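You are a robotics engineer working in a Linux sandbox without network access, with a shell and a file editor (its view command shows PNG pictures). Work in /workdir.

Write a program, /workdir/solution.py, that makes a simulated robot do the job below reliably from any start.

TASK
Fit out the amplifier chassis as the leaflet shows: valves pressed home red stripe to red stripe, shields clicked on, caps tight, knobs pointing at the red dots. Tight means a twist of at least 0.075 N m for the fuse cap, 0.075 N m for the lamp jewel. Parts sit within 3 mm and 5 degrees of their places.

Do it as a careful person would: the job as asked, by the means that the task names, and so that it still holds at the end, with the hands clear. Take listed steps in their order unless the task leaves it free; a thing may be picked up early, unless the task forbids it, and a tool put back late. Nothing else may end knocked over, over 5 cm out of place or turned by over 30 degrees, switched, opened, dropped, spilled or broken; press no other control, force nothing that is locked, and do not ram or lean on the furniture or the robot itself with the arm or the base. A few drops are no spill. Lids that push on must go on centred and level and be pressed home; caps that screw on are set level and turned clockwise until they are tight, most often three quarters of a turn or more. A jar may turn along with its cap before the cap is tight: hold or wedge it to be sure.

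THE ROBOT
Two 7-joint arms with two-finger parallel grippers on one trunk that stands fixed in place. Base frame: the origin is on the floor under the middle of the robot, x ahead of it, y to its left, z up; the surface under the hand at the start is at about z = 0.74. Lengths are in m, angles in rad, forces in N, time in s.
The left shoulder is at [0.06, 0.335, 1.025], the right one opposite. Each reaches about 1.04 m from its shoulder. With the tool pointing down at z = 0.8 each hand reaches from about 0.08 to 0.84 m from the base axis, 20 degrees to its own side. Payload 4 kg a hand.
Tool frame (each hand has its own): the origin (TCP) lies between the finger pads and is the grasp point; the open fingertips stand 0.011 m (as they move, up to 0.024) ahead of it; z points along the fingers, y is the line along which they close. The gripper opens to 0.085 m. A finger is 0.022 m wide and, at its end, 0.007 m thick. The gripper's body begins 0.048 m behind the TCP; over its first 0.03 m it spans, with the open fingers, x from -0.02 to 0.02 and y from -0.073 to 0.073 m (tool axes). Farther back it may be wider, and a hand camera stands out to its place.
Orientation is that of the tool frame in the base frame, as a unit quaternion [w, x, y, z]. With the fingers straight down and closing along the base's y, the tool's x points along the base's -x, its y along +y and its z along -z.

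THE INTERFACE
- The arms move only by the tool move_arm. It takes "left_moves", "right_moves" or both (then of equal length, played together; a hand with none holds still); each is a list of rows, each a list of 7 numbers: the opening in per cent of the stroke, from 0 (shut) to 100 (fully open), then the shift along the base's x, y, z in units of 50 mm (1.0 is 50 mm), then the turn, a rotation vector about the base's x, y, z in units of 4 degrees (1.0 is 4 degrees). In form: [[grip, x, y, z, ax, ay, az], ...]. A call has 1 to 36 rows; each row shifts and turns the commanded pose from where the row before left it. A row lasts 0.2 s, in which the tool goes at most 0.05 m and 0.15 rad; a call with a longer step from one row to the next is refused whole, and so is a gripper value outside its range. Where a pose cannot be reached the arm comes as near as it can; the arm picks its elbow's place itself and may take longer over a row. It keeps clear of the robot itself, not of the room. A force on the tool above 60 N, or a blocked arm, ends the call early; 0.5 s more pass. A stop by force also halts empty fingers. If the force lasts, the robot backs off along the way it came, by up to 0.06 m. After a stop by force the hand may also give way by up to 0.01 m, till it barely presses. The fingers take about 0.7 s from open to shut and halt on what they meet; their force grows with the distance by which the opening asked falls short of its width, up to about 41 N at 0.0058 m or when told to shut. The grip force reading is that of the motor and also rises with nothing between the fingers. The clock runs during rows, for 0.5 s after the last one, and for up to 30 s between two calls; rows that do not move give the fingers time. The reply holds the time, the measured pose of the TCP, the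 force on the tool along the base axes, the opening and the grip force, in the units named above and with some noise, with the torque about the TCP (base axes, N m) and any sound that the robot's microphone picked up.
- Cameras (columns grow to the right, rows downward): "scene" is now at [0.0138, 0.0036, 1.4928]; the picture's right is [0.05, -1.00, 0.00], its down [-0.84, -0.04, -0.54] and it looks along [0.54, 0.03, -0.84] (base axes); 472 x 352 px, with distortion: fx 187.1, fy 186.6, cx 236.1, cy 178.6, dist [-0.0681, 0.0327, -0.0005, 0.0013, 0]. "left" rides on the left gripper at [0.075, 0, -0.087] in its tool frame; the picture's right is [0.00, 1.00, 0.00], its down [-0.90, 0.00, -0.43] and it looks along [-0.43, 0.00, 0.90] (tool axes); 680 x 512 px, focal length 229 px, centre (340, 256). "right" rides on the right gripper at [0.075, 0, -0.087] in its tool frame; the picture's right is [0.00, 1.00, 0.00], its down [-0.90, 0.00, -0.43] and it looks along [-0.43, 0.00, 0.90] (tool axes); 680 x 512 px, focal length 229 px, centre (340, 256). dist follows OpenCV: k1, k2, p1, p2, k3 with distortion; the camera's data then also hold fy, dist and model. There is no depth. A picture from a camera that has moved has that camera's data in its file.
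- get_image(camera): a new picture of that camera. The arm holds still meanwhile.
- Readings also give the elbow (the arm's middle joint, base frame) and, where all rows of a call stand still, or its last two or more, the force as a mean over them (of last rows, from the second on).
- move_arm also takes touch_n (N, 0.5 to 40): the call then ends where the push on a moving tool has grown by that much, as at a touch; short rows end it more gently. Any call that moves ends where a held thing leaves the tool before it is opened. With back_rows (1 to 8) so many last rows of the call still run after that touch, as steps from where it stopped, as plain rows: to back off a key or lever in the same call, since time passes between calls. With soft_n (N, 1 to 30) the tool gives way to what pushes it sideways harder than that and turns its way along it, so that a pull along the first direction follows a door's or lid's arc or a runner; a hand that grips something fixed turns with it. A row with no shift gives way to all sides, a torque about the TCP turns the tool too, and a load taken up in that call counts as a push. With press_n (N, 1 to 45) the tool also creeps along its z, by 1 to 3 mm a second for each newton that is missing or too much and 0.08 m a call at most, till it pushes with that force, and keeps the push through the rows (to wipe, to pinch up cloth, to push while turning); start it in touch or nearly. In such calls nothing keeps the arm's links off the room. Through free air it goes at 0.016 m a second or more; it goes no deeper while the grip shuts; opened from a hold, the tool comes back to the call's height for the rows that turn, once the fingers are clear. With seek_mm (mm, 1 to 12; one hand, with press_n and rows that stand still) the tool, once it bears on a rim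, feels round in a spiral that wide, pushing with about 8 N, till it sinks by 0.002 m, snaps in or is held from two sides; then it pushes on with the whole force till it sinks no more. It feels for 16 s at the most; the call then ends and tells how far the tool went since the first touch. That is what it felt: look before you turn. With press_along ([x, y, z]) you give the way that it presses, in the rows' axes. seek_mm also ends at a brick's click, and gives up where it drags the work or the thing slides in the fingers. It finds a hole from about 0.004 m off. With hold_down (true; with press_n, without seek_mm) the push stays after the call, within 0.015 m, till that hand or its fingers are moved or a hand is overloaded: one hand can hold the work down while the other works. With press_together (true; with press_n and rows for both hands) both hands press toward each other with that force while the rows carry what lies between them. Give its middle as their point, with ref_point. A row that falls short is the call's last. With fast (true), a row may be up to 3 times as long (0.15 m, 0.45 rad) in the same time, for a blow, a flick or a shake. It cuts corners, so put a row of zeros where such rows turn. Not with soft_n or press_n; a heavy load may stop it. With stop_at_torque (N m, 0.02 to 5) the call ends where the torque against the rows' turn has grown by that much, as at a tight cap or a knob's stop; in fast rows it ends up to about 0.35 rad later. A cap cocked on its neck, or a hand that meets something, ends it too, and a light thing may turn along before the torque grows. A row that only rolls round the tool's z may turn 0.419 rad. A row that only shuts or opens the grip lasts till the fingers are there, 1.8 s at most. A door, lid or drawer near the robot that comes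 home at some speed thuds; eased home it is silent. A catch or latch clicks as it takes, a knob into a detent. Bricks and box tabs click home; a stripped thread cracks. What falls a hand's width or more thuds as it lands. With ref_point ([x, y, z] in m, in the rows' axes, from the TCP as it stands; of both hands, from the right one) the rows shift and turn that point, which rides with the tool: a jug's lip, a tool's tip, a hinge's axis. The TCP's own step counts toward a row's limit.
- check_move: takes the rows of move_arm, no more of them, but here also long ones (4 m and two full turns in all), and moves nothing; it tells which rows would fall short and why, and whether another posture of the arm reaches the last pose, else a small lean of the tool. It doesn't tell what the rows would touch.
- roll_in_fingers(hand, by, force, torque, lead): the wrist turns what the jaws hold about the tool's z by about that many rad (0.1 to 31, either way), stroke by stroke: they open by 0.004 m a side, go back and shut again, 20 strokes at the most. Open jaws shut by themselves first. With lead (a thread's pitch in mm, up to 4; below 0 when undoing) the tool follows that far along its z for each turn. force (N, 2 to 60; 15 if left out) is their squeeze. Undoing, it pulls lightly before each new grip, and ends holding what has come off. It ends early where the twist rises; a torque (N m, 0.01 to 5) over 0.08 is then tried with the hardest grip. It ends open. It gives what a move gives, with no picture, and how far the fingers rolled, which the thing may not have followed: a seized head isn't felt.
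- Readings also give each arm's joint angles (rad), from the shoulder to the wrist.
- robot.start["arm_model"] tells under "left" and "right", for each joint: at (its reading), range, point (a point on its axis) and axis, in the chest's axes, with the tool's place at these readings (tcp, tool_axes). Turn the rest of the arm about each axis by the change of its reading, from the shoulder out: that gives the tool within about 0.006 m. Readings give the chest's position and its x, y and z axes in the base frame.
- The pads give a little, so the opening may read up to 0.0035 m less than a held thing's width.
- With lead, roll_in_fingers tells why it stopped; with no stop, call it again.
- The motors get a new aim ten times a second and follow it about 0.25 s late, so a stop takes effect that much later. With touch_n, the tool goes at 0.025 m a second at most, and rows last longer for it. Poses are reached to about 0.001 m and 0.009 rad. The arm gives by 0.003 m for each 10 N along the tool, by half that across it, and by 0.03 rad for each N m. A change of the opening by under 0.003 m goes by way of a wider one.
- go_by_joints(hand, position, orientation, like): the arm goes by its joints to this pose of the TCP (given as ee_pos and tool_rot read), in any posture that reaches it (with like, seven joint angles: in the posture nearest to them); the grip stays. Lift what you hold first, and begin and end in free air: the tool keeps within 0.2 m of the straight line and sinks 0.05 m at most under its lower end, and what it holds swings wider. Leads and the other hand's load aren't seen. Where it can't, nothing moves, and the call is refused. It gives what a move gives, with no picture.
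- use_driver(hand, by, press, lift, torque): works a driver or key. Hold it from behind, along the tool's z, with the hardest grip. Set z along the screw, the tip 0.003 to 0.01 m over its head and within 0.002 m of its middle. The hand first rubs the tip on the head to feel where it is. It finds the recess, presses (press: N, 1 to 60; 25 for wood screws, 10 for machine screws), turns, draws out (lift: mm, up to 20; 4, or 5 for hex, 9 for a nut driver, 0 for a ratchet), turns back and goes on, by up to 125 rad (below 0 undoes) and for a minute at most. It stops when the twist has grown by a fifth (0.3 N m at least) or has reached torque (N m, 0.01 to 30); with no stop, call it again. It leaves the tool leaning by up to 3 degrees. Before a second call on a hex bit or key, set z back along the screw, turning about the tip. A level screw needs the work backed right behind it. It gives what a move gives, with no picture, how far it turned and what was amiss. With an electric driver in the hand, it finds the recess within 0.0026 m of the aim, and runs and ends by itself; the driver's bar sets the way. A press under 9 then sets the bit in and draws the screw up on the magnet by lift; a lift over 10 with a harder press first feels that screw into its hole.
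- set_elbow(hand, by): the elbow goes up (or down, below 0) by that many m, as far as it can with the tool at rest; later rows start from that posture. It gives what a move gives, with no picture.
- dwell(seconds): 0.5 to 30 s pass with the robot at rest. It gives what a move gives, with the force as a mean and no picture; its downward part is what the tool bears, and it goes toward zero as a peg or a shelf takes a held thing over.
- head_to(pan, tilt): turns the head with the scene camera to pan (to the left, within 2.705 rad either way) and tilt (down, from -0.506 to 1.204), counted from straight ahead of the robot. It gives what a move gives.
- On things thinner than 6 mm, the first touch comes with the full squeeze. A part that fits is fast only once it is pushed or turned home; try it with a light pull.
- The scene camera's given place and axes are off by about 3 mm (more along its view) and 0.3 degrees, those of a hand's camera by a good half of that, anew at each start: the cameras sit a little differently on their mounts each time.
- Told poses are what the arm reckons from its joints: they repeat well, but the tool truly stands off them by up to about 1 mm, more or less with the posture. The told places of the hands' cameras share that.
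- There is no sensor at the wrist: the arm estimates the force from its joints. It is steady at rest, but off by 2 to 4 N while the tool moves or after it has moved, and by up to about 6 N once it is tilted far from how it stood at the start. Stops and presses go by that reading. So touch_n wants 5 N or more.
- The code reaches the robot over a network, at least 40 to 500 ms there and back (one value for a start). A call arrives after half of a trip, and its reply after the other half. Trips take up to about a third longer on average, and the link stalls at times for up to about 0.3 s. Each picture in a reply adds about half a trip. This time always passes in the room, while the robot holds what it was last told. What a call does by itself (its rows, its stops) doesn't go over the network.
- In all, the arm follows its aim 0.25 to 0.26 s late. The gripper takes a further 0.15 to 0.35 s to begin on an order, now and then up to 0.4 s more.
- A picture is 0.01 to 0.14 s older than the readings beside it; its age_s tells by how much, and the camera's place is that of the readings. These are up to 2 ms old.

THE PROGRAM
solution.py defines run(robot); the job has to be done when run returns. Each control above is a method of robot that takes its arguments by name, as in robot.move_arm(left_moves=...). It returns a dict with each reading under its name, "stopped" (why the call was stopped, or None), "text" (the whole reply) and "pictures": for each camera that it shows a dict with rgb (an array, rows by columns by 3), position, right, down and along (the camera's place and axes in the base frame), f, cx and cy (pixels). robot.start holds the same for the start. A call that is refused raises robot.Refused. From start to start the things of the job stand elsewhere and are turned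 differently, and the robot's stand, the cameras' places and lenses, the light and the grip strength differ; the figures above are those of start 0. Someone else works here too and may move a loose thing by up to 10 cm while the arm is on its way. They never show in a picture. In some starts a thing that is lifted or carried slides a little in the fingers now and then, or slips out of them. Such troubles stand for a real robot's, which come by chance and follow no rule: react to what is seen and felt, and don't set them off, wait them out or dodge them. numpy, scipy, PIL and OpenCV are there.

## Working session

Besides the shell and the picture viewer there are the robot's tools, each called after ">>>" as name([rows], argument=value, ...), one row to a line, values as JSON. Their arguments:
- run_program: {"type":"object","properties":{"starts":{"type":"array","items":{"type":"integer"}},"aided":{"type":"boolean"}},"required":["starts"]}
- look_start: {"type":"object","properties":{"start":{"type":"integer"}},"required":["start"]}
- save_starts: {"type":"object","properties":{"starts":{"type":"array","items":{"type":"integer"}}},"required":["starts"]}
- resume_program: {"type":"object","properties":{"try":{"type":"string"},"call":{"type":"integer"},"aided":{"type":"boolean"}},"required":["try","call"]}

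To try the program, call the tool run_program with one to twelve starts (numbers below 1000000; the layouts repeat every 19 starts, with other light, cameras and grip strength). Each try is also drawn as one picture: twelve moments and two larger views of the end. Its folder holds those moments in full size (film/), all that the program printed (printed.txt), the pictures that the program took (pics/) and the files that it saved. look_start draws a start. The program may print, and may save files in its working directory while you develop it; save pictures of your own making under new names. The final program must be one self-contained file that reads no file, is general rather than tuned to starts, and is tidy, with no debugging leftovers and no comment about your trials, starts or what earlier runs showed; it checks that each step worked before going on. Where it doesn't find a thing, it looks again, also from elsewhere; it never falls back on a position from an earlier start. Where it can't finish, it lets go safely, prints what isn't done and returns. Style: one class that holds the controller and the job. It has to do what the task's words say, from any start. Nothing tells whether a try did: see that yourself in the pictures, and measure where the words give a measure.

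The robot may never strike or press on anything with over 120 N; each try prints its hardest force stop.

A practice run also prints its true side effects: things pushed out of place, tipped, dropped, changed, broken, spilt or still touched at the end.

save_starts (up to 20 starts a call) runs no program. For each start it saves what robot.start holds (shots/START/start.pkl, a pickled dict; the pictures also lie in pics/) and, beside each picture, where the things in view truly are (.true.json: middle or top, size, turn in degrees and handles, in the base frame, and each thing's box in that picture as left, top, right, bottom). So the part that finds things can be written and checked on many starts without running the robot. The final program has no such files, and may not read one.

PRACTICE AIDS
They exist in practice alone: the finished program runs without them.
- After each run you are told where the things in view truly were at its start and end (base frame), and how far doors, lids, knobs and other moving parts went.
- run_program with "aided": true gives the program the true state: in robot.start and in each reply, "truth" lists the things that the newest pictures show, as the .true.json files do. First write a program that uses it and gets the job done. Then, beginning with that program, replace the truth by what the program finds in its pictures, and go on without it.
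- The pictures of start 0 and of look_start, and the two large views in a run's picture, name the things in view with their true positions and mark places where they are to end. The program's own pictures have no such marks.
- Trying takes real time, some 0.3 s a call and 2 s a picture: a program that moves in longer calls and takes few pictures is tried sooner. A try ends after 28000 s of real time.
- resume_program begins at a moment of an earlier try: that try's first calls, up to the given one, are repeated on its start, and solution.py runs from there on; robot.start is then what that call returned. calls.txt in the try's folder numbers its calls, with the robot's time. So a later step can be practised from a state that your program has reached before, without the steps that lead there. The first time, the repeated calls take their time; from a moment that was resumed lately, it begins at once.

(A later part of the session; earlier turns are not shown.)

```bash
cd /workdir; cat src/c_room.py src/d_plan.py
```

```text
# ---------------------------------------------------------------- the workplace

# Places on the chassis, in mm from the middle of its top under the row of sockets.
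NOVAL = [(0, y, 12) for y in (125, 80, 35)]
OCTAL = [(0, y, 15) for y in (-18, -68, -122)]
DOTS = [(-42.5, y, 0) for y in (118, 72, 26, -20)]
SHAFTS = [(-58, y, 0) for _, y, _ in DOTS]
LAMP_HOLDER, FUSE_HOLDER = (-58, -72, 11), (-58, -122, 18)
CHASSIS_HEIGHT = 0.0565
RACK_SIZE = (226, 100, 20)


def furniture(origin, axes, leaflet, rack):
    """What stands round the chassis; leaflet gives the left and right edges (mm) of the one behind it."""
    floor = origin - EZ * CHASSIS_HEIGHT
    boxes = [box('chassis', (-83.5, -152.5, -57), (95, 152.5, 0), origin, axes),
             box('transformer', (47, 89, 0), (83, 125, 55), origin, axes),
             box('transformer', (50, -32, 0), (100, 40, 52), origin, axes),
             box('transformer', (50, -140, 0), (105, -52, 56), origin, axes),
             box('pedals', (14, 364, 0), (146, 900, 19), floor, axes),
             box('pedals', (8, 371.5, 0), (150, 900, 61), floor, axes),
             box('pedals', (45, 400, 0), (135, 900, 80), floor, axes),
             box('ukulele', (-35, -900, 0), (85, -445, 55), floor, axes),
             box('wall', (330, -1500, 0), (400, 1500, 1200), floor, axes),
             box('shelf', (105, -1500, 580), (330, 60, 1000), floor, axes),
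             box('shelf', (200, -95, 410), (330, -45, 600), floor, axes),
             box('trunk', (-150, -150, 0), (110, 150, 1600))]
    for x, lean, left, right in ((122, 28, *leaflet), (198, 14, 900, 366), (132, 28, -390, -900)):
        boxes.append(box('leaflet', (0, right, 0), (90, left, 305), floor + axes @ EX * x * MM, axes @ turn(EY, lean)))
        boxes.append(box('leaflet', (x + 25, right - 4, 0), (330, left + 4, 20), floor, axes))
    for places, radius in ((NOVAL, 11), (OCTAL, 14), ([LAMP_HOLDER, FUSE_HOLDER], 7), (SHAFTS, 3)):
        boxes += [box('fitting', (x - radius, y - radius, 0), (x + radius, y + radius, z or 12), origin, axes)
                  for x, y, z in places]
    return boxes + ([rack] if rack else [])


def layer(height):
    """The room over the whole bench up to this height (mm)."""
    return box('layer', (0, -900, 0), (1200, 900, height), BENCH_Z * EZ)


def find_rack(views, origin):
    """The rack as a box, by its dark grey top with the bench around it; None where the views show none."""
    step, (length, width, height) = 0.002, RACK_SIZE
    low = np.array([origin[0] - 0.32, origin[1] - 0.5, BENCH_Z + height * MM])
    share, amount = shares(views, ['rack', 'bench'], low, low + [0.66, 1.0, 0], step)
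    picture = share[0, ..., 0] - np.maximum(share[0, ..., 1], ramp(amount[0], 2.5, 1))
    cells, best = plane_grid(np.zeros(3), np.eye(3), 70, 70, step / MM), (0.8, None, None)
    for yaw in np.arange(-90, 90, 1.5):
        q = abs(cells @ turn(EZ, yaw))
        outside = np.maximum(q[..., 0] - length / 2, q[..., 1] - width / 2)
        inside, border = ramp(outside, 1, -1) * (outside > -14), ramp(outside, -1, 1) * (outside < 10)
        fit = cv2.matchTemplate(picture, np.float32(inside / inside.sum() - border / border.sum()), cv2.TM_CCORR)
        if fit.max() > best[0]:
            best = fit.max(), np.unravel_index(fit.argmax(), fit.shape), yaw
    if best[1] is None:
        return None
    centre = low + np.array([best[1][0] + 70, best[1][1] + 70, 0]) * step
    return box('rack', (-length / 2, -width / 2, -height), (length / 2, width / 2, 0), centre, turn(EZ, best[2]))


def bench_seen(views, points):
    """Whether at least two views show bare bench at each of these points."""
    votes = 0
    for v in views:
        pixels, depth = project(v, points), (points - v.pos) @ v.axes[:, 2]
        votes += ((likeness(lookup(v.colour, pixels), MATERIALS['bench']) > 0.6)
                  & (lookup(v.depth, pixels) > 0) & (depth > 0.04) & (depth < 0.45))
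    return votes >= 2


def find_leaflet_edge(views, origin, axes, side):
    """How far (mm) the leaflet behind the chassis reaches to this side, by where the bare bench begins."""
    floor = origin - EZ * CHASSIS_HEIGHT + axes @ [0.2, side * 0.22, 0]
    bare = bench_seen(views, plane_grid(floor, axes * [1, side, 1], 25, 65, 0.002)).mean(0)
    edges = np.arange(15, 116)
    return side * (220 + 2 * (edges[np.argmax([bare[k:k + 15].mean() - 2 * bare[k - 15:k].mean() for k in edges])] - 65))


LANDMARKS = [(kind, np.array(p) * MM) for kind, places in (('noval', NOVAL), ('octal', OCTAL), ('dot', DOTS)) for p in places]


def spot_chassis(view):
    """The score, origin and yaw of the row of white sockets that fits a wide view best."""
    step, centre = 0.002, np.array([0.58, 0, BENCH_Z + CHASSIS_HEIGHT + 0.012])
    picture = lookup(view.rgb, project(view, plane_grid(centre, np.eye(3), 200, 280, step))).mean(2, dtype=np.float32)
    cells, best = plane_grid(np.zeros(3), np.eye(3), 40, 90, step), (0, None, None)
    for yaw in np.arange(-30, 30.1, 1.5):
        x, y, _ = np.moveaxis(cells @ turn(EZ, yaw) / MM, -1, 0)
        discs = sum(ramp(np.hypot(x, y - p[1]), r + 1, r - 1) for row, r in ((NOVAL, 12.3), (OCTAL, 16)) for p in row)
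        score, cell = best_match(picture, discs, (abs(x + 5) < 30) & (abs(y) < 150))
        if score > best[0]:
            best = score, centre + np.array([*cell * step, -0.012]), yaw
    return best


def best_match(picture, pattern, mask):
    """How well the pattern fits the picture at best, and how many cells off the picture's middle that is."""
    fit = cv2.matchTemplate(np.float32(picture), np.float32(pattern), cv2.TM_CCOEFF_NORMED, mask=np.float32(mask))
    fit[~(abs(fit) <= 1)] = 0
    i, j = np.unravel_index(fit.argmax(), fit.shape)
    if not (0 < i < fit.shape[0] - 1 and 0 < j < fit.shape[1] - 1):
        return 0, np.zeros(2)
    before, after = np.array([fit[i - 1, j], fit[i, j - 1]]), np.array([fit[i + 1, j], fit[i, j + 1]])
    return fit[i, j], (i, j) + (before - after) / 2 / (before + after - 2 * fit[i, j] - 1e-9) - (np.array(fit.shape) - 1) / 2


def find_landmark(view, kind, point, axes, search):
    """The score and place of an empty socket or a red dot near the point."""
    step, size = 0.25, 20 if kind == 'dot' else 60
    cells = size + int(search / MM / step)
    picture = lookup(view.rgb, project(view, plane_grid(point, axes, cells, cells, step * MM))).astype(np.float32)
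    x, y, _ = np.moveaxis(plane_grid(np.zeros(3), np.eye(3), size, size, step), -1, 0)

    def disc(cx, cy, radius):
        return ramp(np.hypot(x - cx, y - cy), radius + step / 2, radius - step / 2)

    def bar(x0, x1, half):
        return ramp(np.maximum(abs(y) - half, np.maximum(x0 - x, x - x1)), step / 2, -step / 2)

    if kind == 'dot':
        picture, pattern, radius = (picture[..., 0] - picture[..., 1]) / (picture.mean(2) + 10), disc(0, 0, 1.8), 4.5
    else:
        if kind == 'noval':
            holes = [disc(5.95 * np.cos(a), 5.95 * np.sin(a), 0.9) for a in np.radians(np.arange(-144, 145, 36))]
            holes, radius = holes + [bar(-10.8, -4.7, 0.9)], 10.5
        else:
            holes = [disc(8.73 * np.cos(a), 8.73 * np.sin(a), 1.5) for a in np.radians(np.arange(22.5, 360, 45))]
            holes, radius = holes + [disc(0, 0, 4), bar(-5.8, -3.8, 1.2), bar(-16, -10.6, 0.9)], 14
        picture, pattern = picture[..., 1], -np.minimum(sum(holes), 1)
    pixel = np.linalg.norm(point - view.pos) / view.f[0] / MM
    score, cell = best_match(picture, blur(np.float32(pattern), 0.7 * pixel / step), np.hypot(x, y) < radius)
    return score, point + axes[:, :2] @ cell * step * MM


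def sight_landmarks(view, origin, axes, search):
    """The landmarks that the view shows well, as (place on the chassis, place seen)."""
    sightings = []
    for kind, place in LANDMARKS:
        point = origin + axes @ place
        if np.linalg.norm(project(view, point) - view.c * [1, 0.7]) < view.f[0]:
            score, seen = find_landmark(view, kind, point, axes, search)
            if score > 0.75:
                sightings.append((place, seen))
    return sightings


def calibrate(pictures, origin, yaw):
    """The camera's mount and the chassis' origin and yaw that agree with all pictures; None if they show too little."""
    axes = turn(EZ, yaw)
    first = sight_landmarks(make_view(pictures[0]), origin, axes, 0.014)
    if len(first) < 3:
        return None
    origin = origin + np.median([seen - origin - axes @ place for place, seen in first], axis=0)
    sightings = [(p, np.array(sight_landmarks(make_view(p), origin, axes, 0.007))) for p in pictures]
    sightings = [(p, s[:, 0], project(make_view(p), s[:, 1])) for p, s in sightings if len(s) >= 3]
    if len(sightings) < 4:
        return None

    def errors(x):
        rot = turn(EZ, yaw + np.degrees(x[9]))
        misses = [project(make_view(p, x[:6]), origin + x[6:9] + places @ rot.T) - pixels for p, places, pixels in sightings]
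        return np.concatenate([m.ravel() for m in misses] + [x[:3] * 100, x[3:6] * 67])

    x = least_squares(errors, np.zeros(10), loss='soft_l1', f_scale=0.3, x_scale=1e-3).x
    return x[:6], origin + x[6:9], yaw + np.degrees(x[9])



# ---------------------------------------------------------------- reach and clearance

UPPER_ARM, FOREARM, WRIST = 0.421, 0.314, 0.3095
FULL_WIDTH = 0.085
PLENTY = 0.03
STANDOFF = 0.045
UP = np.array([0, 0, 1.0, 0, 0, 0])


def stance(pos, axes, near=0):
    """A pose as six numbers: place, lean from the vertical (a level rotation vector) and yaw, both in degrees."""
    lean = swing(-EZ, axes[:, 2])
    yaw = bearing(lean.T @ axes @ -EX)
    return np.array([*pos, *Rotation.from_matrix(lean).as_rotvec(degrees=True)[:2], near + wrap(yaw - near)])


def poses_of(stances):
    s = np.atleast_2d(stances)
    lean = Rotation.from_rotvec(np.column_stack([s[:, 3:5], 0 * s[:, 0]]), degrees=True)
    return s[:, :3], (lean * Rotation.from_rotvec(s[:, 5:] * EZ, degrees=True)).as_matrix() @ DOWN


def pose_of(one):
    pos, axes = poses_of(one)
    return pos[0], axes[0]


def drawn_back(one, distance=STANDOFF):
    return np.append(one[:3] - distance * pose_of(one)[1][:, 2], one[3:])


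def between(a, b, step, degrees):
    """Stances from a (left out) to b, no farther apart than this."""
    n = max(np.linalg.norm(b[:3] - a[:3]) / step, (np.linalg.norm(b[3:5] - a[3:5]) + abs(b[5] - a[5])) / degrees, 1)
    return np.linspace(a, b, int(np.ceil(n)) + 1)[1:]


def posture(hand, pos, axes):
    """The arm with its elbow up: forearm points, the wrist's roll, and how near (m) it is to a limit of reach."""
    shoulder = np.array([0.06, SIDE[hand] * 0.335, 1.025])
    wrist = pos - WRIST * axes[:, :, 2]
    span = np.linalg.norm(wrist - shoulder, axis=1, keepdims=True)
    along = (wrist - shoulder) / span
    out = (UPPER_ARM ** 2 - FOREARM ** 2 + span ** 2) / (2 * span)
    elbow = shoulder + out * along + np.sqrt(np.maximum(UPPER_ARM ** 2 - out ** 2, 0)) * unit(EZ - along * along[:, 2:])
    x, y, z = np.einsum('pi,pij->jp', unit(wrist - elbow), axes)
    roll, bend = np.degrees(np.arctan2(y, x)), np.degrees(np.arccos(np.clip(z, -1, 1)))
    slack = np.min([0.73 - span[:, 0], span[:, 0] - 0.25, (116 - bend) * 0.003, (bend - 12) * 0.003], axis=0)
    return np.stack([wrist, (wrist + elbow) / 2, elbow], 1), roll, slack


def leeway(hand, pos, axes):
    _, roll, slack = posture(hand, pos, axes)
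    return np.minimum(slack, (168 - abs(roll)) * 0.002)


def nearer_hand(point):
    return 'left' if point[1] > 0 else 'right'


def fill(boxes):
    """Balls (x, y, z, radius, whether part of a finger) that fill the boxes."""
    rows = []
    for b in boxes:
        radius = b.half.min()
        spans = [np.linspace(radius - h, h - radius, int(np.ceil((h - radius) / radius * 1.2)) + 1) for h in b.half]
        rows += [(*(b.centre + b.axes @ p), radius, b.name == 'finger') for p in product(*spans)]
    return np.array(rows, np.float32)


@lru_cache(maxsize=None)
def hand_balls(width):
    return fill(hand_boxes(width))


def load_balls(held):
    radius = radius_of(held.kind)
    return np.float32([(*(held.top - d * held.axis), radius, 0)
                       for d in np.linspace(radius, length_of(held.kind) - 0.8 * radius, 6)])


def gap_to(thing, points):
    """The distance of the points from a box or a part."""
    if hasattr(thing, 'half'):
        return box_gap(thing, points)
    d = points - middle_of(thing)
    along = d @ thing.axis
    q = np.stack([abs(along) - length_of(thing.kind) / 2,
                  np.sqrt(np.maximum((d * d).sum(-1) - along ** 2, 0)) - radius_of(thing.kind)], -1)
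    return np.linalg.norm(np.maximum(q, 0), axis=-1) + np.minimum(q.max(-1), 0)


def bounds(thing):
    if hasattr(thing, 'half'):
        centre, half = thing.centre, abs(thing.axes) @ thing.half
    else:
        centre, half = middle_of(thing), abs(thing.axis) * length_of(thing.kind) / 2 + radius_of(thing.kind)
    return np.float32(centre - half), np.float32(centre + half)


def clearance(hand, spheres, pos, axes, things):
    """For each pose the least gap, up to PLENTY, that hand and forearm leave. Fingers may come low over a surface."""
    centres = np.float32(pos[:, None] + spheres[:, :3] @ axes.transpose(0, 2, 1))
    centres[..., 2] += 0.003 * spheres[:, 4]
    centres = np.concatenate([centres, np.float32(posture(hand, pos, axes)[0])], 1)
    radii = np.append(spheres[:, 3], [0.055] * 3)
    gaps = np.minimum(centres[..., 2] - BENCH_Z - radii, PLENTY)
    low, high = centres.min(0) - radii[:, None] - PLENTY, centres.max(0) + radii[:, None] + PLENTY
    for thing in things:
        a, b = bounds(thing)
        near = np.flatnonzero(((low < b) & (high > a)).all(1))
        if len(near):
            gaps[:, near] = np.minimum(gaps[:, near], gap_to(thing, centres[:, near]) - radii[near])
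    return gaps.min(1)


def tightness(gap):
    """The cost of leaving no more than this gap."""
    return np.where(gap < 0.001, np.inf, (np.maximum(0.009 - gap, 0) / 0.004) ** 2 + 8 * (PLENTY - gap))


def strain(slack):
    """The cost of coming this near to a limit of reach."""
    return np.where(slack < 0, np.inf, ramp(slack, 0.035, 0) ** 2)


def windings(hand, start, goal):
    """The goal with its yaw wound either way round, first the way that doesn't run the wrist into its stop."""
    short = wrap(goal[5] - start[5])
    goals = [np.append(goal[:5], start[5] + yaw) for yaw in (short, short - np.copysign(360, short))]
    roll = posture(hand, *poses_of(np.linspace(start, goals[0], 30)))[1]
    return goals[::-1] if abs(np.diff(roll)).max() > 180 else goals


def effort(way):
    return np.linalg.norm(np.diff(np.array(way)[:, :3], axis=0), axis=1).sum() + 0.02 * len(way)


def ways_between(start, goal, lane):
    """The corners of ways that go straight, over the top, or by the lane at x = lane; the shortest first."""
    ways = [[start, goal]]
    heights = [*np.arange(min(start[2], goal[2]), 1.1, 0.02), max(start[2], goal[2])]
    for z, via in product(heights, ([], [start], [goal], [start, goal])):
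        xy = np.array([start[:2]] + [(lane, v[1]) for v in via] + [goal[:2]])
        share = np.cumsum(np.r_[0, np.linalg.norm(np.diff(xy, axis=0), axis=1) + 1e-3])[:, None]
        level = np.column_stack([xy, np.full(len(xy), z), start[3:] + share / share[-1] * (goal - start)[3:]])
        ways.append([start, *level, goal])
    return sorted(ways, key=effort)


def plan_route(hand, spheres, start, goal, things, haze, lane):
    """The corners of a way that keeps clear of things, with side steps at its ends if need be; or None.

    Away from its ends it also stays over the haze, the room into which tall things may have been moved.
    """
    ends = poses_of([start, goal])
    end_gaps, least_slack = clearance(hand, spheres, *ends, things), min(*posture(hand, *ends)[2], 0) - 0.004

    def price(way):
        pos, axes = poses_of(np.vstack([way[0]] + [between(a, b, 0.014, 10) for a, b in zip(way, way[1:])]))
        if posture(hand, pos, axes)[2].min() < least_slack:
            return np.inf
        gap, offsets = clearance(hand, spheres, pos, axes, things), pos - ends[0][:, None]
        if gap.min() < min(end_gaps.min() - 0.002, 0.004):
            return np.inf
        wanted = np.minimum((end_gaps[:, None] + 0.3 * np.linalg.norm(offsets, axis=-1)).min(0), 0.016)
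        abroad = np.linalg.norm(offsets[..., :2], axis=-1).min(0) > 0.06
        hazy = 0.004 - clearance(hand, spheres, pos[abroad], axes[abroad], haze) if abroad.any() else 0
        return effort(way) + 20 * np.maximum(wanted - gap, 0).sum() + 3 * np.maximum(hazy, 0).sum()

    def cheapest(ways):
        least, best = np.inf, None
        for way in ways:
            cost = price(way) if effort(way) < least else np.inf
            if cost < least:
                least, best = cost, way
        return best

    def side_step(end):
        shifts = product((-0.08, -0.04, 0, 0.04, 0.08), (-0.06, 0, 0.06), (0.02, 0.06, 0.12))
        steps = np.array([(*(end[:3] + shift), *(share * end[3:5]), end[5]) for shift in shifts for share in (1, 0.5, 0)])
        pos, axes = poses_of(steps)
        room = clearance(hand, spheres, pos, axes, things) + np.minimum(posture(hand, pos, axes)[2], 0.06) + 0.2 * pos[:, 2]
        costs = {k: price([end, steps[k]]) - 10 * room[k] for k in np.argsort(-room)[:60]}
        best = min(costs, key=costs.get)
        return steps[best] if np.isfinite(costs[best]) else end

    return (cheapest(ways_between(start, goal, lane))
            or cheapest([start, *way, goal] for way in ways_between(side_step(start), side_step(goal), lane)))


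def travel_times(hand, start, stances):
    roll = posture(hand, *poses_of(np.vstack([start, stances])))[1]
    steps = np.array(stances) - start
    return np.linalg.norm(steps[:, :3], axis=1) / 0.2 + np.linalg.norm(steps[:, 3:5], axis=1) / 20 + abs(roll[1:] - roll[0]) / 40


def short_tour(hand, start, stances):
    """The stances in an order that always goes on to the nearest."""
    left, tour = list(stances), [start]
    while left:
        tour.append(left.pop(travel_times(hand, tour[-1], left).argmin()))
    return tour[1:]


def plan_views(hand, targets, anchors, leans, heights, floor, start, things, count, valve=None):
    """Stances, clear of things, from which the hand's camera sees the targets from near and from different sides.

    If a valve is given, one of them faces its stripe.
    """
    camera, looking = np.array([0.075, 0, -0.087]), turn(EY, -25.5)
    offsets = list(product((-0.1, 0.35, 0.7), (-0.7, -0.35, 0, 0.35, 0.7))) if len(anchors) == 1 else [(0.1, 0)]
    first = start[5] + ((bearing(valve.mark) - start[5]) % 45 if valve else 0)
    turns = np.array([(0, 0, 0, *lean, first + yaw) for lean in leans for yaw in range(-180, 180, 45)])
    shifts = np.array([h * np.array([u, v, -1]) - camera for h in heights for u, v in offsets])
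    stances = np.array([(*(anchor + axes @ shift), *s[3:])
                        for anchor in anchors for s, axes in zip(turns, poses_of(turns)[1]) for shift in shifts])
    stances = stances[(leeway(hand, *poses_of(stances)) > 0.025) & (stances[:, 2] > floor)]
    if not len(stances):
        return []
    pos, axes = poses_of(stances)
    rays = np.float32(targets - (pos + axes @ camera)[:, None])
    x, y, z = np.moveaxis(rays @ axes @ looking, -1, 0)
    down, side, distance = -x / np.maximum(z, 1e-3), abs(y) / np.maximum(z, 1e-3), np.linalg.norm(rays, axis=-1)
    seen = (down > -0.95) & (side < 1.2) & ((down < 0.05) | (side < 0.25) & (down < 0.4)) & (distance < 0.4)
    rays /= distance[..., None]
    for thing in things:
        gaps = gap_to(thing, targets)
        near = np.flatnonzero((gaps > 0) & (gaps < 0.1))
        for back in (0.008, 0.016, 0.026, 0.038, 0.052, 0.07, 0.092, 0.12) if len(near) else ():
            seen[:, near] &= gap_to(thing, targets[near] - back * rays[:, near]) > 0
    gain = np.zeros((*seen.shape, 4, 4), np.float32)
    gain[..., :3, :3] = np.eye(3) - rays[..., None] * rays[..., None, :]
    if valve:
        gain[..., 3, 3] = ramp(-rays @ valve.mark, 0.1, 0.55) / (1 + (rays @ np.cross(valve.axis, valve.mark) / 0.12) ** 2)
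    gain *= (seen * (0.15 / distance) ** 2)[..., None, None]
    known = np.tile(np.float32(0.05 * np.eye(4)), (len(targets), 1, 1))
    spheres = np.vstack([hand_balls(FULL_WIDTH), hand_balls(0.02)])
    chosen, at, barred = [], start, np.zeros(len(stances), bool)
    for _ in range(count):
        haste = 0.1 if len(anchors) == 1 else 0.005
        worth = np.log(np.linalg.det(known + gain)).mean(1) - haste * travel_times(hand, at, stances)
        ranking = np.argsort(-worth)
        for batch in np.array_split(ranking[~barred[ranking]], len(ranking) // 25 + 1):
            if len(batch):
                barred[batch] = clearance(hand, spheres, pos[batch], axes[batch], things) < 0.012
                if not barred[batch].all():
                    break
        if barred.all():
            break
        k = ranking[~barred[ranking]][0]
        chosen.append(stances[k])
        known, at = known + gain[k], stances[k]
        barred |= np.linalg.norm((stances - at) * [1, 1, 1, 0.002, 0.002, 0.002], axis=1) < 0.03
    return chosen


# ---------------------------------------------------------------- grips

# In mm under the top: where the fingertips go in a grip from the top (best, least), and the stretch that can be gripped.
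GRIP = {'fuse': (9, 7, 0, 32), 'bulb': (11, 9, 3, 27), 'fuse cap': (13, 10, 0, 18), 'jewel': (18, 16, 4, 22),
        'knob': (13, 10, 0, 17), 'shield': (24, 14, 0, 67), 'small valve': (24, 20, 12, 49),
        'power valve': (28, 22, 12, 68), 'rectifier': (30, 22, 10, 82)}
ROLLS = np.arange(0, 360, 10)
SCREWED = ('jewel', 'fuse cap')
# The cost of standing a part on the bench for a new grip: the more, the likelier it topples.
STANDING = {'jewel': 2.2, 'fuse cap': 2.2, 'knob': 2.2, 'shield': 2.2, 'small valve': 3, 'fuse': 3, 'bulb': 3.5}


def open_width(kind):
    return round(2 * radius_of(kind) + 0.008, 3)


@lru_cache(maxsize=None)
def grips(kind):
    """Ways to hold a part: slant of the fingers to its axis, its top and axis in the tool frame, and a cost."""
    best, least, first, last = GRIP[kind]
    tip, ways = reach_of_tips(2 * radius_of(kind)), []
    body = fill([b for b in hand_boxes(2 * radius_of(kind)) if b.name not in ('finger', 'link')])
    for depth, cost in ((best, 0), (least, 0.6)):
        ways.append(Record(kind=kind, slant=0, top=EZ * (tip - depth * MM), axis=-EZ, cost=cost, free=0))
    for slant, flip, depth, deep in product((20, 45, 65, 90, 115, 135), (1, -1), np.linspace(first + 3, last, 7), (1.6, 3.2, 5.5, 9)):
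        sin, cos = np.sin(np.radians(slant)), np.cos(np.radians(slant))
        upper = depth - min(11 / sin, deep / max(-cos, 1e-3))
        lower = depth + min(11 / sin, deep / max(cos, 1e-3))
        covered = min(lower, last) - max(upper, first)
        if covered > 7:
            axis = np.array([flip * sin, 0, -cos])
            middle = (min(lower, last) + max(upper, first)) / 2
            cost = ramp(covered, 16, 7) + ramp(deep + 6 * abs(cos), 9, 0) + abs(middle - SHAPES[kind]['length'] / 2) / 60
            way = Record(kind=kind, slant=slant, top=EZ * (tip - deep * MM) + depth * MM * axis, axis=axis, cost=cost,
                         free=upper - 13 * abs(cos) / sin)
            if (gap_to(way, body[:, :3]) - body[:, 3]).min() > 0.002:
                ways.append(way)
    return ways


def tool_poses(held, top, axis):
    """The poses of the tool, rolled round the axis, that put a held part's top and axis here."""
    frame = np.stack([np.cross(EY, held.axis), EY, held.axis], 1)
    level = across(axis)[0] if abs(axis[2]) > 0.995 else unit(np.cross(EZ, axis))
    rolls = Rotation.from_rotvec(np.outer(np.radians(ROLLS), axis)).as_matrix()
    axes = rolls @ np.stack([np.cross(level, axis), level, axis], 1) @ frame.T
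    return top - axes @ held.top, axes


def is_lying(part):
    return abs(part.axis[2]) < 0.2


def grip_poses(grip, part, rolling):
    """The tool's poses for this grip and their extra cost. A part that can roll may be taken a little off centre."""
    pos, axes = tool_poses(grip, part.top, part.axis)
    offsets = np.array([0, -0.0025, 0.0025] if rolling else [0])
    pos = pos + np.multiply.outer(offsets, axes[:, :, 1])
    return pos.reshape(-1, 3), np.tile(axes, (len(offsets), 1, 1)), np.repeat(300 * abs(offsets), len(axes))


def fingertips(pos, axes, width):
    """The corners of the fingers' ends at each pose."""
    tips = np.array([(x, y * (width / 2 + out), reach_of_tips(width))
                     for x in (-0.011, 0, 0.011) for y in (-1, 1) for out in (0.002, 0.008)])
    return pos[:, None] + tips @ axes.transpose(0, 2, 1)


def shifts_to_room(part, things, front):
    """Level shifts that take a part past things to where it has more room, and not beyond x = front; the best first."""
    def gaps(points):
        return np.min([gap_to(thing, points) for thing in things], 0)

    def room(points):
        return sum(np.minimum(gaps(points + z * EZ), 0.03 + z / 2).mean() for z in (0, 0.04, 0.08))

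    centres, radius = balls(part.kind, part.top, part.axis)
    things = [thing for thing in things if bounds(thing)[1][2] > lowest(part.kind, part.top, part.axis) + 0.004]
    worth, in_hole = {}, gaps(centres).min() < radius - 0.005
    for degrees, length in () if in_hole else product(range(0, 360, 20), (0.02, 0.04, 0.06)):
        shift = turn(EZ, bearing(part.axis) + degrees) @ EX * length
        path = centres + np.linspace(0, 1, 7)[:, None, None] * shift
        if gaps(path).min() > min(gaps(centres).min(), radius) - 0.001 and path[-1, :, 0].min() > min(front, centres[:, 0].min()):
            worth[tuple(shift)] = room(path[-1]) - room(centres) + 0.01 * abs(unit(shift) @ part.axis) - 0.1 * length
    return np.array([shift for shift in sorted(worth, key=worth.get, reverse=True) if worth[shift] > 0])


def glancing(part, pos, axes, shift):
    """For each pose: how far (m) the shut fingers pass from the middle stretch of the part as they shift."""
    fingers = hand_balls(0)[hand_balls(0)[:, 4] > 0, :3]
    points = pos[:, None] + fingers @ axes.transpose(0, 2, 1)
    cores = middle_of(part) + np.outer(np.linspace(-0.3, 0.3, 7), part.axis) * length_of(part.kind)
    return np.linalg.norm(np.cross(points[:, :, None] - cores, unit(shift)), axis=-1).min((1, 2))


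def ways_on(grip):
    """What can be done with a part that is held like this, and what each way costs in itself."""
    kind, costs = grip.kind, {'lay': 7}
    if grip.slant <= (0 if kind in SCREWED else 45):
        costs['insert'] = grip.slant / 18
    if kind in STANDING and grip.slant <= 90:
        costs['stand'] = STANDING[kind]
    if grip.slant >= 65 and grip.free > GRIP[kind][1] + 3:
        costs['pass'] = 3
    elif length_of(kind) > 0.05:
        costs['pass'] = 6
    return costs
```

```bash
cd /workdir; cat dev/build.sh; sh dev/build.sh final; wc -l solution.py; grep -c '^class ' solution.py; grep -nE '#D|open\(|pickle|log\(|keep\(|import ' solution.py; python -m pyflakes solution.py 2>/dev/null | head; awk 'length>135' solution.py | wc -l; grep -n '#' solution.py | grep -v -- '-----' | cut -c1-160
```

```text
#!/bin/sh
# build.sh        -> dev/sol.py (clean) and dev/sol_dev.py (with the #D log lines and dev/tail.py)
# build.sh dev|final -> also copies one of them to solution.py
cd /workdir; cat src/[a-z]_*.py | grep -v '^ *#D ' > dev/sol.py
(cat src/[a-z]_*.py | sed 's/^\( *\)#D /\1/'; cat dev/tail.py) > dev/sol_dev.py
[ "$1" = dev ] && cp dev/sol_dev.py solution.py
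[ "$1" = final ] && cp dev/sol.py solution.py
python3 -c "import ast;ast.parse(open('dev/sol.py').read());ast.parse(open('dev/sol_dev.py').read())"
2095 solution.py
1
2:import re
3:from functools import lru_cache
4:from itertools import product
5:from types import SimpleNamespace as Record
7:import cv2
8:import numpy as np
9:from scipy.ndimage import maximum_filter
10:from scipy.optimize import least_squares
11:from scipy.spatial.transform import Rotation
191:    light = np.log(blur(view.rgb.astype(np.float32), 0.6) + 8)
1084:        worth = np.log(np.linalg.det(known + gain)).mean(1) - haste * travel_times(hand, at, stances)
0
279:# Ranges of brightness, red/green, green/blue and local contrast.
320:# The score of a clear sighting.
323:# Points (height over the foot, radius, slope of the surface in degrees) of the red stripe or the knob's pointer.
333:# How far above the bench (mm) the foot of a part is when it stands in its hole of the rack.
335:# What draws the eye to each kind: material, size (mm) and depths under the top (mm) at which it may show.
676:# Places on the chassis, in mm from the middle of its top under the row of sockets.
1102:# In mm under the top: where the fingertips go in a grip from the top (best, least), and the stretch that can be gripped.
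1108:# The cost of standing a part on the bench for a new grip: the more, the likelier it topples.
1211:# The leaflet's steps: kind, places, height of the seated top and length of the way in (mm), pressing force (N).
```

>>> run_program(starts=[100,101,102,103,104,105,106,107,108])

```text
start 100: the program ran to its end; ended at 1515 s after 900 calls; force stops 0; side effects: none; picture: runs/023_start100/film.png
truly, at the start (base frame, m): fuse middle [0.391, 0.255, 0.76], turned -88.0 degrees; pilot bulb middle [0.32, 0.058, 0.753], turned 34.0 degrees; fuse cap middle [0.35, -0.116, 0.749], turned -40.0 degrees; lamp jewel middle [0.383, 0.109, 0.751], turned -14.0 degrees; small valve middle [0.509, 0.206, 0.782], turned -123.0 degrees; small valve middle [0.487, 0.352, 0.769], turned 36.0 degrees; small valve middle [0.451, 0.205, 0.782], turned -68.0 degrees; valve shield middle [0.694, -0.253, 0.773], turned 67.0 degrees; valve shield middle [0.627, -0.256, 0.773], turned -70.0 degrees; valve shield middle [0.574, -0.207, 0.773], turned -95.0 degrees; power valve middle [0.649, 0.253, 0.755], turned 82.0 degrees; power valve middle [0.567, 0.208, 0.787], turned -143.0 degrees; rectifier valve middle [0.727, 0.342, 0.757], turned -127.0 degrees; amplifier knob middle [0.507, -0.223, 0.748], turned -75.0 degrees; amplifier knob middle [0.403, -0.294, 0.748], turned 105.0 degrees; amplifier knob middle [0.459, -0.2, 0.748], turned 33.0 degrees
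truly, at the end (base frame, m): fuse cap middle [0.457, -0.122, 0.823], turned 153.0 degrees; lamp jewel middle [0.457, -0.072, 0.818], turned -68.0 degrees; small valve middle [0.515, 0.08, 0.83], turned -90.0 degrees; small valve middle [0.515, 0.125, 0.83], turned -90.0 degrees; valve shield middle [0.515, 0.125, 0.83], turned 7.0 degrees; valve shield middle [0.515, 0.08, 0.83], turned -21.0 degrees; valve shield middle [0.515, 0.035, 0.83], turned 26.0 degrees; power valve middle [0.515, -0.018, 0.838], turned -90.0 degrees; power valve middle [0.516, -0.068, 0.838], turned -90.0 degrees; rectifier valve middle [0.516, -0.122, 0.845], turned -90.0 degrees; amplifier knob middle [0.457, -0.02, 0.807], turned -90.0 degrees; amplifier knob middle [0.457, 0.072, 0.807], turned -90.0 degrees; amplifier knob middle [0.457, 0.118, 0.807], turned -91.0 degrees; amplifier knob middle [0.457, 0.026, 0.807], turned -90.0 degrees; tuning button middle [0.377, -0.568, 0.744], turned -75.0 degrees; machine head middle [0.423, -0.628, 0.746], turned -82.0 degrees
all parts are fitted

start 101: the program ran to its end; ended at 1465 s after 844 calls; force stops 0; side effects: none; picture: runs/023_start101/film.png
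truly, at the start (base frame, m): fuse middle [0.351, 0.249, 0.76], turned -89.0 degrees; pilot bulb middle [0.452, 0.349, 0.753], turned -38.0 degrees; fuse cap middle [0.331, -0.181, 0.749], turned 33.0 degrees; lamp jewel middle [0.282, -0.347, 0.751], turned 86.0 degrees; small valve middle [0.468, 0.198, 0.782], turned -124.0 degrees; small valve middle [0.435, 0.313, 0.769], turned 149.0 degrees; small valve middle [0.41, 0.197, 0.782], turned -69.0 degrees; valve shield middle [0.564, -0.212, 0.773], turned -101.0 degrees; valve shield middle [0.551, -0.288, 0.773], turned -85.0 degrees; valve shield middle [0.517, -0.199, 0.773], turned -94.0 degrees; power valve middle [0.608, 0.282, 0.781], turned -152.0 degrees; power valve middle [0.526, 0.199, 0.787], turned -144.0 degrees; rectifier valve middle [0.468, 0.25, 0.794], turned -64.0 degrees; amplifier knob middle [0.469, -0.221, 0.748], turned -118.0 degrees; amplifier knob middle [0.449, -0.303, 0.748], turned -122.0 degrees; amplifier knob middle [0.329, -0.101, 0.748], turned -8.0 degrees
truly, at the end (base frame, m): fuse cap middle [0.407, -0.122, 0.823], turned -23.0 degrees; lamp jewel middle [0.407, -0.072, 0.818], turned 35.0 degrees; valve shield middle [0.465, 0.08, 0.83], turned 78.0 degrees; valve shield middle [0.465, 0.035, 0.83], turned -15.0 degrees; valve shield middle [0.465, 0.125, 0.83], turned -73.0 degrees; power valve middle [0.465, -0.068, 0.838], turned -90.0 degrees; power valve middle [0.465, -0.018, 0.838], turned -91.0 degrees; rectifier valve middle [0.465, -0.122, 0.845], turned -90.0 degrees; amplifier knob middle [0.407, 0.026, 0.807], turned -90.0 degrees; amplifier knob middle [0.407, -0.02, 0.807], turned -90.0 degrees; amplifier knob middle [0.407, 0.072, 0.807], turned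 -91.0 degrees; amplifier knob middle [0.407, 0.118, 0.807], turned -90.0 degrees; machine head middle [0.373, -0.628, 0.746], turned -82.0 degrees; tuning button middle [0.327, -0.568, 0.744], turned -75.0 degrees; machine head middle [0.373, -0.699, 0.746], turned -100.0 degrees; tuning button middle [0.326, -0.506, 0.744], turned -90.0 degrees
knob: the knob is not there
all parts are fitted

start 102: the program ran to its end; ended at 1941 s after 1057 calls; force stops 0; side effects: none; picture: runs/023_start102/film.png
truly, at the start (base frame, m): fuse middle [0.34, 0.26, 0.76], turned -92.0 degrees; pilot bulb middle [0.539, 0.338, 0.745], turned 97.0 degrees; fuse cap middle [0.287, -0.153, 0.749], turned 112.0 degrees; lamp jewel middle [0.65, -0.3, 0.751], turned -8.0 degrees; small valve middle [0.455, 0.204, 0.782], turned -127.0 degrees; small valve middle [0.399, 0.258, 0.782], turned -32.0 degrees; small valve middle [0.397, 0.206, 0.782], turned -72.0 degrees; valve shield middle [0.554, -0.205, 0.773], turned -96.0 degrees; valve shield middle [0.525, -0.288, 0.773], turned 108.0 degrees; valve shield middle [0.508, -0.19, 0.773], turned -92.0 degrees; power valve middle [0.665, 0.295, 0.781], turned -53.0 degrees; power valve middle [0.513, 0.202, 0.787], turned -147.0 degrees; rectifier valve middle [0.48, 0.325, 0.757], turned 113.0 degrees; amplifier knob middle [0.325, -0.083, 0.748], turned -67.0 degrees; amplifier knob middle [0.476, -0.254, 0.748], turned -18.0 degrees; amplifier knob middle [0.383, -0.206, 0.748], turned -75.0 degrees
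truly, at the end (base frame, m): fuse cap middle [0.407, -0.122, 0.823], turned 158.0 degrees; lamp jewel middle [0.407, -0.072, 0.818], turned -40.0 degrees; valve shield middle [0.465, 0.08, 0.83], turned 94.0 degrees; valve shield middle [0.465, 0.035, 0.83], turned -42.0 degrees; valve shield middle [0.465, 0.125, 0.83], turned -122.0 degrees; power valve middle [0.466, -0.019, 0.838], turned -90.0 degrees; power valve middle [0.465, -0.068, 0.838], turned -91.0 degrees; rectifier valve middle [0.465, -0.122, 0.845], turned -90.0 degrees; amplifier knob middle [0.407, 0.072, 0.807], turned -90.0 degrees; amplifier knob middle [0.407, -0.02, 0.807], turned -90.0 degrees; amplifier knob middle [0.407, 0.118, 0.807], turned -90.0 degrees; amplifier knob middle [0.407, 0.026, 0.807], turned -90.0 degrees; machine head middle [0.373, -0.628, 0.746], turned -82.0 degrees; tuning button middle [0.327, -0.568, 0.744], turned -75.0 degrees; machine head middle [0.373, -0.699, 0.746], turned -100.0 degrees; tuning button middle [0.326, -0.506, 0.744], turned -90.0 degrees
bulb: the fingers missed the bulb
knob: the knob is not there
all parts are fitted

start 103: the program ran to its end; ended at 2600 s after 1543 calls; force stops 0; side effects: none; picture: runs/023_start103/film.png
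truly, at the start (base frame, m): fuse middle [0.325, 0.216, 0.76], turned -90.0 degrees; pilot bulb middle [0.262, -0.056, 0.753], turned -112.0 degrees; fuse cap middle [0.269, -0.28, 0.749], turned -83.0 degrees; lamp jewel middle [0.236, -0.143, 0.751], turned 154.0 degrees; small valve middle [0.442, 0.164, 0.782], turned -125.0 degrees; small valve middle [0.31, 0.295, 0.751], turned -156.0 degrees; small valve middle [0.384, 0.164, 0.782], turned -70.0 degrees; valve shield middle [0.516, -0.259, 0.773], turned 171.0 degrees; valve shield middle [0.501, -0.319, 0.773], turned -57.0 degrees; valve shield middle [0.464, -0.263, 0.773], turned -95.0 degrees; power valve middle [0.625, 0.238, 0.781], turned 155.0 degrees; power valve middle [0.5, 0.164, 0.787], turned -145.0 degrees; rectifier valve middle [0.442, 0.216, 0.794], turned -65.0 degrees; amplifier knob middle [0.298, -0.161, 0.748], turned -78.0 degrees; amplifier knob middle [0.446, -0.329, 0.748], turned 49.0 degrees; amplifier knob middle [0.329, -0.251, 0.748], turned -90.0 degrees
truly, at the end (base frame, m): fuse cap middle [0.357, -0.172, 0.823], turned -78.0 degrees; lamp jewel middle [0.357, -0.122, 0.818], turned 87.0 degrees; valve shield middle [0.415, 0.075, 0.83], turned -8.0 degrees; valve shield middle [0.415, -0.015, 0.83], turned -147.0 degrees; valve shield middle [0.415, 0.03, 0.83], turned -76.0 degrees; power valve middle [0.415, -0.068, 0.838], turned -93.0 degrees; power valve middle [0.415, -0.118, 0.838], turned -90.0 degrees; rectifier valve middle [0.415, -0.172, 0.846], turned -88.0 degrees; amplifier knob middle [0.357, 0.022, 0.807], turned -89.0 degrees; amplifier knob middle [0.357, -0.07, 0.807], turned -90.0 degrees; amplifier knob middle [0.357, 0.068, 0.807],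 turned -90.0 degrees; amplifier knob middle [0.357, -0.024, 0.807], turned -91.0 degrees; machine head middle [0.323, -0.678, 0.746], turned -82.0 degrees; tuning button middle [0.277, -0.618, 0.744], turned -75.0 degrees; tuning button middle [0.276, -0.556, 0.744], turned -90.0 degrees; pedalboard middle [0.491, 0.534, 0.779], turned -90.0 degrees
jewel: the jewel is not there
rectifier: the rectifier did not go in
rectifier: the rectifier did not go in
knob: the knob seems to have been moved
knob: the knob slipped out
all parts are fitted

start 104: the program ran to its end; ended at 1311 s after 825 calls; force stops 0; side effects: none; picture: runs/023_start104/film.png
truly, at the start (base frame, m): pilot bulb middle [0.329, 0.013, 0.753], turned -54.0 degrees; fuse cap middle [0.337, -0.081, 0.749], turned 1.0 degrees; lamp jewel middle [0.369, -0.312, 0.751], turned -39.0 degrees; small valve middle [0.498, 0.227, 0.782], turned -132.0 degrees; small valve middle [0.447, 0.286, 0.782], turned -37.0 degrees; small valve middle [0.435, 0.2, 0.769], turned -18.0 degrees; valve shield middle [0.61, -0.212, 0.773], turned -90.0 degrees; valve shield middle [0.769, -0.286, 0.773], turned -120.0 degrees; valve shield middle [0.558, -0.225, 0.773], turned -93.0 degrees; power valve middle [0.694, 0.276, 0.781], turned -116.0 degrees; power valve middle [0.556, 0.22, 0.787], turned -152.0 degrees; rectifier valve middle [0.504, 0.279, 0.794], turned -72.0 degrees; amplifier knob middle [0.384, -0.098, 0.748], turned -56.0 degrees; amplifier knob middle [0.495, -0.308, 0.748], turned 7.0 degrees; amplifier knob middle [0.33, -0.151, 0.748], turned -19.0 degrees; amplifier knob middle [0.411, -0.304, 0.748], turned 177.0 degrees
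truly, at the end (base frame, m): lamp jewel middle [0.457, -0.072, 0.818], turned 123.0 degrees; valve shield middle [0.515, 0.08, 0.83], turned 170.0 degrees; valve shield middle [0.515, 0.125, 0.83], turned -80.0 degrees; valve shield middle [0.515, 0.035, 0.83], turned -83.0 degrees; power valve middle [0.516, -0.068, 0.838], turned -91.0 degrees; power valve middle [0.515, -0.018, 0.838], turned -90.0 degrees; rectifier valve middle [0.515, -0.122, 0.845], turned -91.0 degrees; amplifier knob middle [0.457, 0.072, 0.807], turned -89.0 degrees; amplifier knob middle [0.457, -0.02, 0.807], turned -90.0 degrees; amplifier knob middle [0.457, 0.118, 0.807], turned -89.0 degrees; amplifier knob middle [0.457, 0.026, 0.807], turned -90.0 degrees; tuning button middle [0.377, -0.568, 0.744], turned -75.0 degrees; machine head middle [0.423, -0.628, 0.746], turned -82.0 degrees; machine head middle [0.423, -0.699, 0.746], turned -100.0 degrees; tuning button middle [0.376, -0.506, 0.744], turned -90.0 degrees; black power lead middle [0.365, 0.483, 0.743]
small valve: the fingers missed the small valve
all parts are fitted

start 105: the program ran to its end; ended at 1461 s after 869 calls; force stops 0; side effects: none; picture: runs/023_start105/film.png
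truly, at the start (base frame, m): fuse middle [0.425, 0.266, 0.76], turned -90.0 degrees; pilot bulb middle [0.37, -0.126, 0.753], turned -5.0 degrees; fuse cap middle [0.405, -0.141, 0.749], turned 2.0 degrees; lamp jewel middle [0.344, 0.092, 0.751], turned 53.0 degrees; small valve middle [0.542, 0.214, 0.782], turned -125.0 degrees; small valve middle [0.45, 0.313, 0.769], turned 72.0 degrees; small valve middle [0.411, 0.136, 0.75], turned -4.0 degrees; valve shield middle [0.66, -0.237, 0.773], turned -91.0 degrees; valve shield middle [0.707, -0.26, 0.773], turned -81.0 degrees; valve shield middle [0.583, -0.222, 0.773], turned -103.0 degrees; power valve middle [0.606, 0.324, 0.781], turned 153.0 degrees; power valve middle [0.6, 0.214, 0.787], turned -145.0 degrees; rectifier valve middle [0.542, 0.266, 0.794], turned -65.0 degrees; amplifier knob middle [0.473, -0.23, 0.748], turned -121.0 degrees; amplifier knob middle [0.522, -0.306, 0.748], turned 138.0 degrees; amplifier knob middle [0.426, -0.25, 0.748], turned -118.0 degrees
truly, at the end (base frame, m): fuse cap middle [0.457, -0.122, 0.823], turned 168.0 degrees; lamp jewel middle [0.457, -0.072, 0.818], turned 36.0 degrees; small valve middle [0.514, 0.035, 0.831], turned -89.0 degrees; valve shield middle [0.515, 0.125, 0.83], turned 129.0 degrees; valve shield middle [0.515, 0.08, 0.83], turned 0.0 degrees; valve shield middle [0.515, 0.035, 0.83], turned 18.0 degrees; power valve middle [0.515, -0.068, 0.838], turned -91.0 degrees; power valve middle [0.515, -0.018, 0.838], turned -91.0 degrees; rectifier valve middle [0.515, -0.122, 0.845], turned -90.0 degrees; amplifier knob middle [0.457, 0.072, 0.807], turned -89.0 degrees; amplifier knob middle [0.457, -0.02, 0.807], turned -91.0 degrees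; amplifier knob middle [0.457, 0.118, 0.807], turned -89.0 degrees; amplifier knob middle [0.457, 0.026, 0.807], turned -91.0 degrees; tuning button middle [0.377, -0.568, 0.744], turned -75.0 degrees; machine head middle [0.423, -0.628, 0.746], turned -82.0 degrees; machine head middle [0.423, -0.699, 0.746], turned -100.0 degrees
all parts are fitted

start 106: the program ran to its end; ended at 1298 s after 811 calls; force stops 0; side effects: none; picture: runs/023_start106/film.png
truly, at the start (base frame, m): fuse middle [0.326, 0.238, 0.76], turned -94.0 degrees; pilot bulb middle [0.614, 0.24, 0.753], turned 65.0 degrees; fuse cap middle [0.285, -0.188, 0.749], turned -68.0 degrees; lamp jewel middle [0.317, -0.265, 0.751], turned -30.0 degrees; small valve middle [0.439, 0.178, 0.782], turned -129.0 degrees; small valve middle [0.41, 0.31, 0.757], turned -110.0 degrees; small valve middle [0.381, 0.182, 0.782], turned -74.0 degrees; valve shield middle [0.558, -0.251, 0.773], turned -91.0 degrees; valve shield middle [0.501, -0.33, 0.773], turned 94.0 degrees; valve shield middle [0.507, -0.278, 0.773], turned 4.0 degrees; power valve middle [0.662, 0.234, 0.781], turned 40.0 degrees; power valve middle [0.497, 0.173, 0.787], turned -149.0 degrees; rectifier valve middle [0.443, 0.229, 0.794], turned -69.0 degrees; amplifier knob middle [0.342, -0.195, 0.748], turned -22.0 degrees; amplifier knob middle [0.342, -0.335, 0.748], turned -105.0 degrees; amplifier knob middle [0.376, -0.262, 0.748], turned 20.0 degrees
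truly, at the end (base frame, m): fuse cap middle [0.407, -0.172, 0.823], turned 71.0 degrees; lamp jewel middle [0.407, -0.122, 0.818], turned 132.0 degrees; valve shield middle [0.465, 0.075, 0.83], turned 99.0 degrees; valve shield middle [0.465, -0.015, 0.83], turned 164.0 degrees; valve shield middle [0.465, 0.03, 0.83], turned -126.0 degrees; power valve middle [0.466, -0.068, 0.838], turned -90.0 degrees; power valve middle [0.466, -0.118, 0.838], turned -91.0 degrees; rectifier valve middle [0.466, -0.172, 0.845], turned -90.0 degrees; amplifier knob middle [0.407, 0.022, 0.807], turned -90.0 degrees; amplifier knob middle [0.407, -0.024, 0.807], turned -91.0 degrees; amplifier knob middle [0.407, 0.068, 0.807], turned -91.0 degrees; amplifier knob middle [0.407, -0.07, 0.807], turned -90.0 degrees; tuning button middle [0.327, -0.618, 0.744], turned -75.0 degrees; machine head middle [0.373, -0.678, 0.746], turned -82.0 degrees; tuning button middle [0.326, -0.556, 0.744], turned -90.0 degrees; machine head middle [0.373, -0.749, 0.746], turned -100.0 degrees
all parts are fitted

start 107: the program ran to its end; ended at 1517 s after 862 calls; force stops 0; side effects: none; picture: runs/023_start107/film.png
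truly, at the start (base frame, m): fuse middle [0.375, 0.166, 0.76], turned -90.0 degrees; pilot bulb middle [0.341, -0.052, 0.753], turned -163.0 degrees; fuse cap middle [0.288, -0.18, 0.749], turned 111.0 degrees; lamp jewel middle [0.474, -0.365, 0.751], turned 151.0 degrees; small valve middle [0.499, 0.072, 0.776], turned 99.0 degrees; small valve middle [0.434, 0.166, 0.782], turned -30.0 degrees; small valve middle [0.399, 0.072, 0.776], turned 42.0 degrees; valve shield middle [0.553, -0.321, 0.773], turned -93.0 degrees; valve shield middle [0.682, -0.366, 0.773], turned -88.0 degrees; valve shield middle [0.507, -0.302, 0.773], turned -96.0 degrees; power valve middle [0.654, 0.185, 0.781], turned -106.0 degrees; power valve middle [0.55, 0.114, 0.787], turned -145.0 degrees; rectifier valve middle [0.492, 0.166, 0.794], turned -65.0 degrees; amplifier knob middle [0.328, -0.295, 0.748], turned -60.0 degrees; amplifier knob middle [0.336, -0.366, 0.748], turned 57.0 degrees; amplifier knob middle [0.332, -0.191, 0.748], turned 140.0 degrees
truly, at the end (base frame, m): fuse cap middle [0.407, -0.222, 0.823], turned -121.0 degrees; lamp jewel middle [0.407, -0.172, 0.818], turned 131.0 degrees; small valve middle [0.465, -0.065, 0.83], turned -88.0 degrees; valve shield middle [0.465, -0.065, 0.83], turned -98.0 degrees; valve shield middle [0.465, 0.025, 0.83], turned 171.0 degrees; valve shield middle [0.465, -0.02, 0.83], turned -126.0 degrees; power valve middle [0.465, -0.118, 0.838], turned -90.0 degrees; power valve middle [0.465, -0.168, 0.838], turned -91.0 degrees; rectifier valve middle [0.466, -0.222, 0.845], turned -90.0 degrees; amplifier knob middle [0.407, 0.018, 0.807], turned -90.0 degrees; amplifier knob middle [0.407, -0.074, 0.807],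 turned -89.0 degrees; amplifier knob middle [0.407, -0.028, 0.807], turned -89.0 degrees; amplifier knob middle [0.407, -0.12, 0.807], turned -92.0 degrees; tuning button middle [0.326, -0.606, 0.744], turned -90.0 degrees; tuning button middle [0.327, -0.668, 0.744], turned -75.0 degrees; tuning button middle [0.327, -0.545, 0.744], turned -102.0 degrees
all parts are fitted

start 108: the program ran to its end; ended at 50 s after 47 calls; force stops 0; side effects: none; picture: runs/023_start108/film.png
truly, at the start (base frame, m): fuse middle [0.379, 0.263, 0.76], turned -89.0 degrees; pilot bulb middle [0.509, 0.311, 0.745], turned 100.0 degrees; fuse cap middle [0.395, -0.149, 0.749], turned -39.0 degrees; lamp jewel middle [0.373, -0.079, 0.751], turned 160.0 degrees; small valve middle [0.497, 0.213, 0.782], turned -124.0 degrees; small valve middle [0.504, 0.339, 0.75], turned -125.0 degrees; small valve middle [0.439, 0.212, 0.782], turned -69.0 degrees; valve shield middle [0.639, -0.246, 0.773], turned -86.0 degrees; valve shield middle [0.572, -0.259, 0.773], turned -43.0 degrees; valve shield middle [0.553, -0.195, 0.773], turned 88.0 degrees; power valve middle [0.685, 0.27, 0.781], turned 99.0 degrees; power valve middle [0.555, 0.215, 0.787], turned -144.0 degrees; rectifier valve middle [0.496, 0.265, 0.794], turned -64.0 degrees; amplifier knob middle [0.399, -0.204, 0.748], turned -99.0 degrees; amplifier knob middle [0.411, -0.253, 0.748], turned -139.0 degrees; amplifier knob middle [0.485, -0.22, 0.748], turned -46.0 degrees
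truly, at the end (base frame, m): fuse middle [0.379, 0.263, 0.76], turned -89.0 degrees; fuse cap middle [0.395, -0.149, 0.749], turned -39.0 degrees; lamp jewel middle [0.373, -0.079, 0.751], turned 160.0 degrees; small valve middle [0.497, 0.213, 0.782], turned -124.0 degrees; small valve middle [0.504, 0.339, 0.75], turned -125.0 degrees; small valve middle [0.439, 0.212, 0.782], turned -69.0 degrees; valve shield middle [0.639, -0.246, 0.773], turned -86.0 degrees; valve shield middle [0.572, -0.259, 0.773], turned -43.0 degrees; valve shield middle [0.553, -0.195, 0.773], turned 88.0 degrees; power valve middle [0.685, 0.27, 0.781], turned 99.0 degrees; power valve middle [0.555, 0.215, 0.787], turned -144.0 degrees; rectifier valve middle [0.496, 0.265, 0.794], turned -64.0 degrees; amplifier knob middle [0.399, -0.204, 0.748], turned -99.0 degrees; amplifier knob middle [0.411, -0.253, 0.748], turned -139.0 degrees; amplifier knob middle [0.485, -0.22, 0.748], turned -46.0 degrees; amplifier knob middle [0.352, -0.227, 0.748], turned -163.0 degrees
stopped: the sockets were not found
not done: bulb, fuse, jewel, fuse cap, small valve, shield, power valve, rectifier, knob
```

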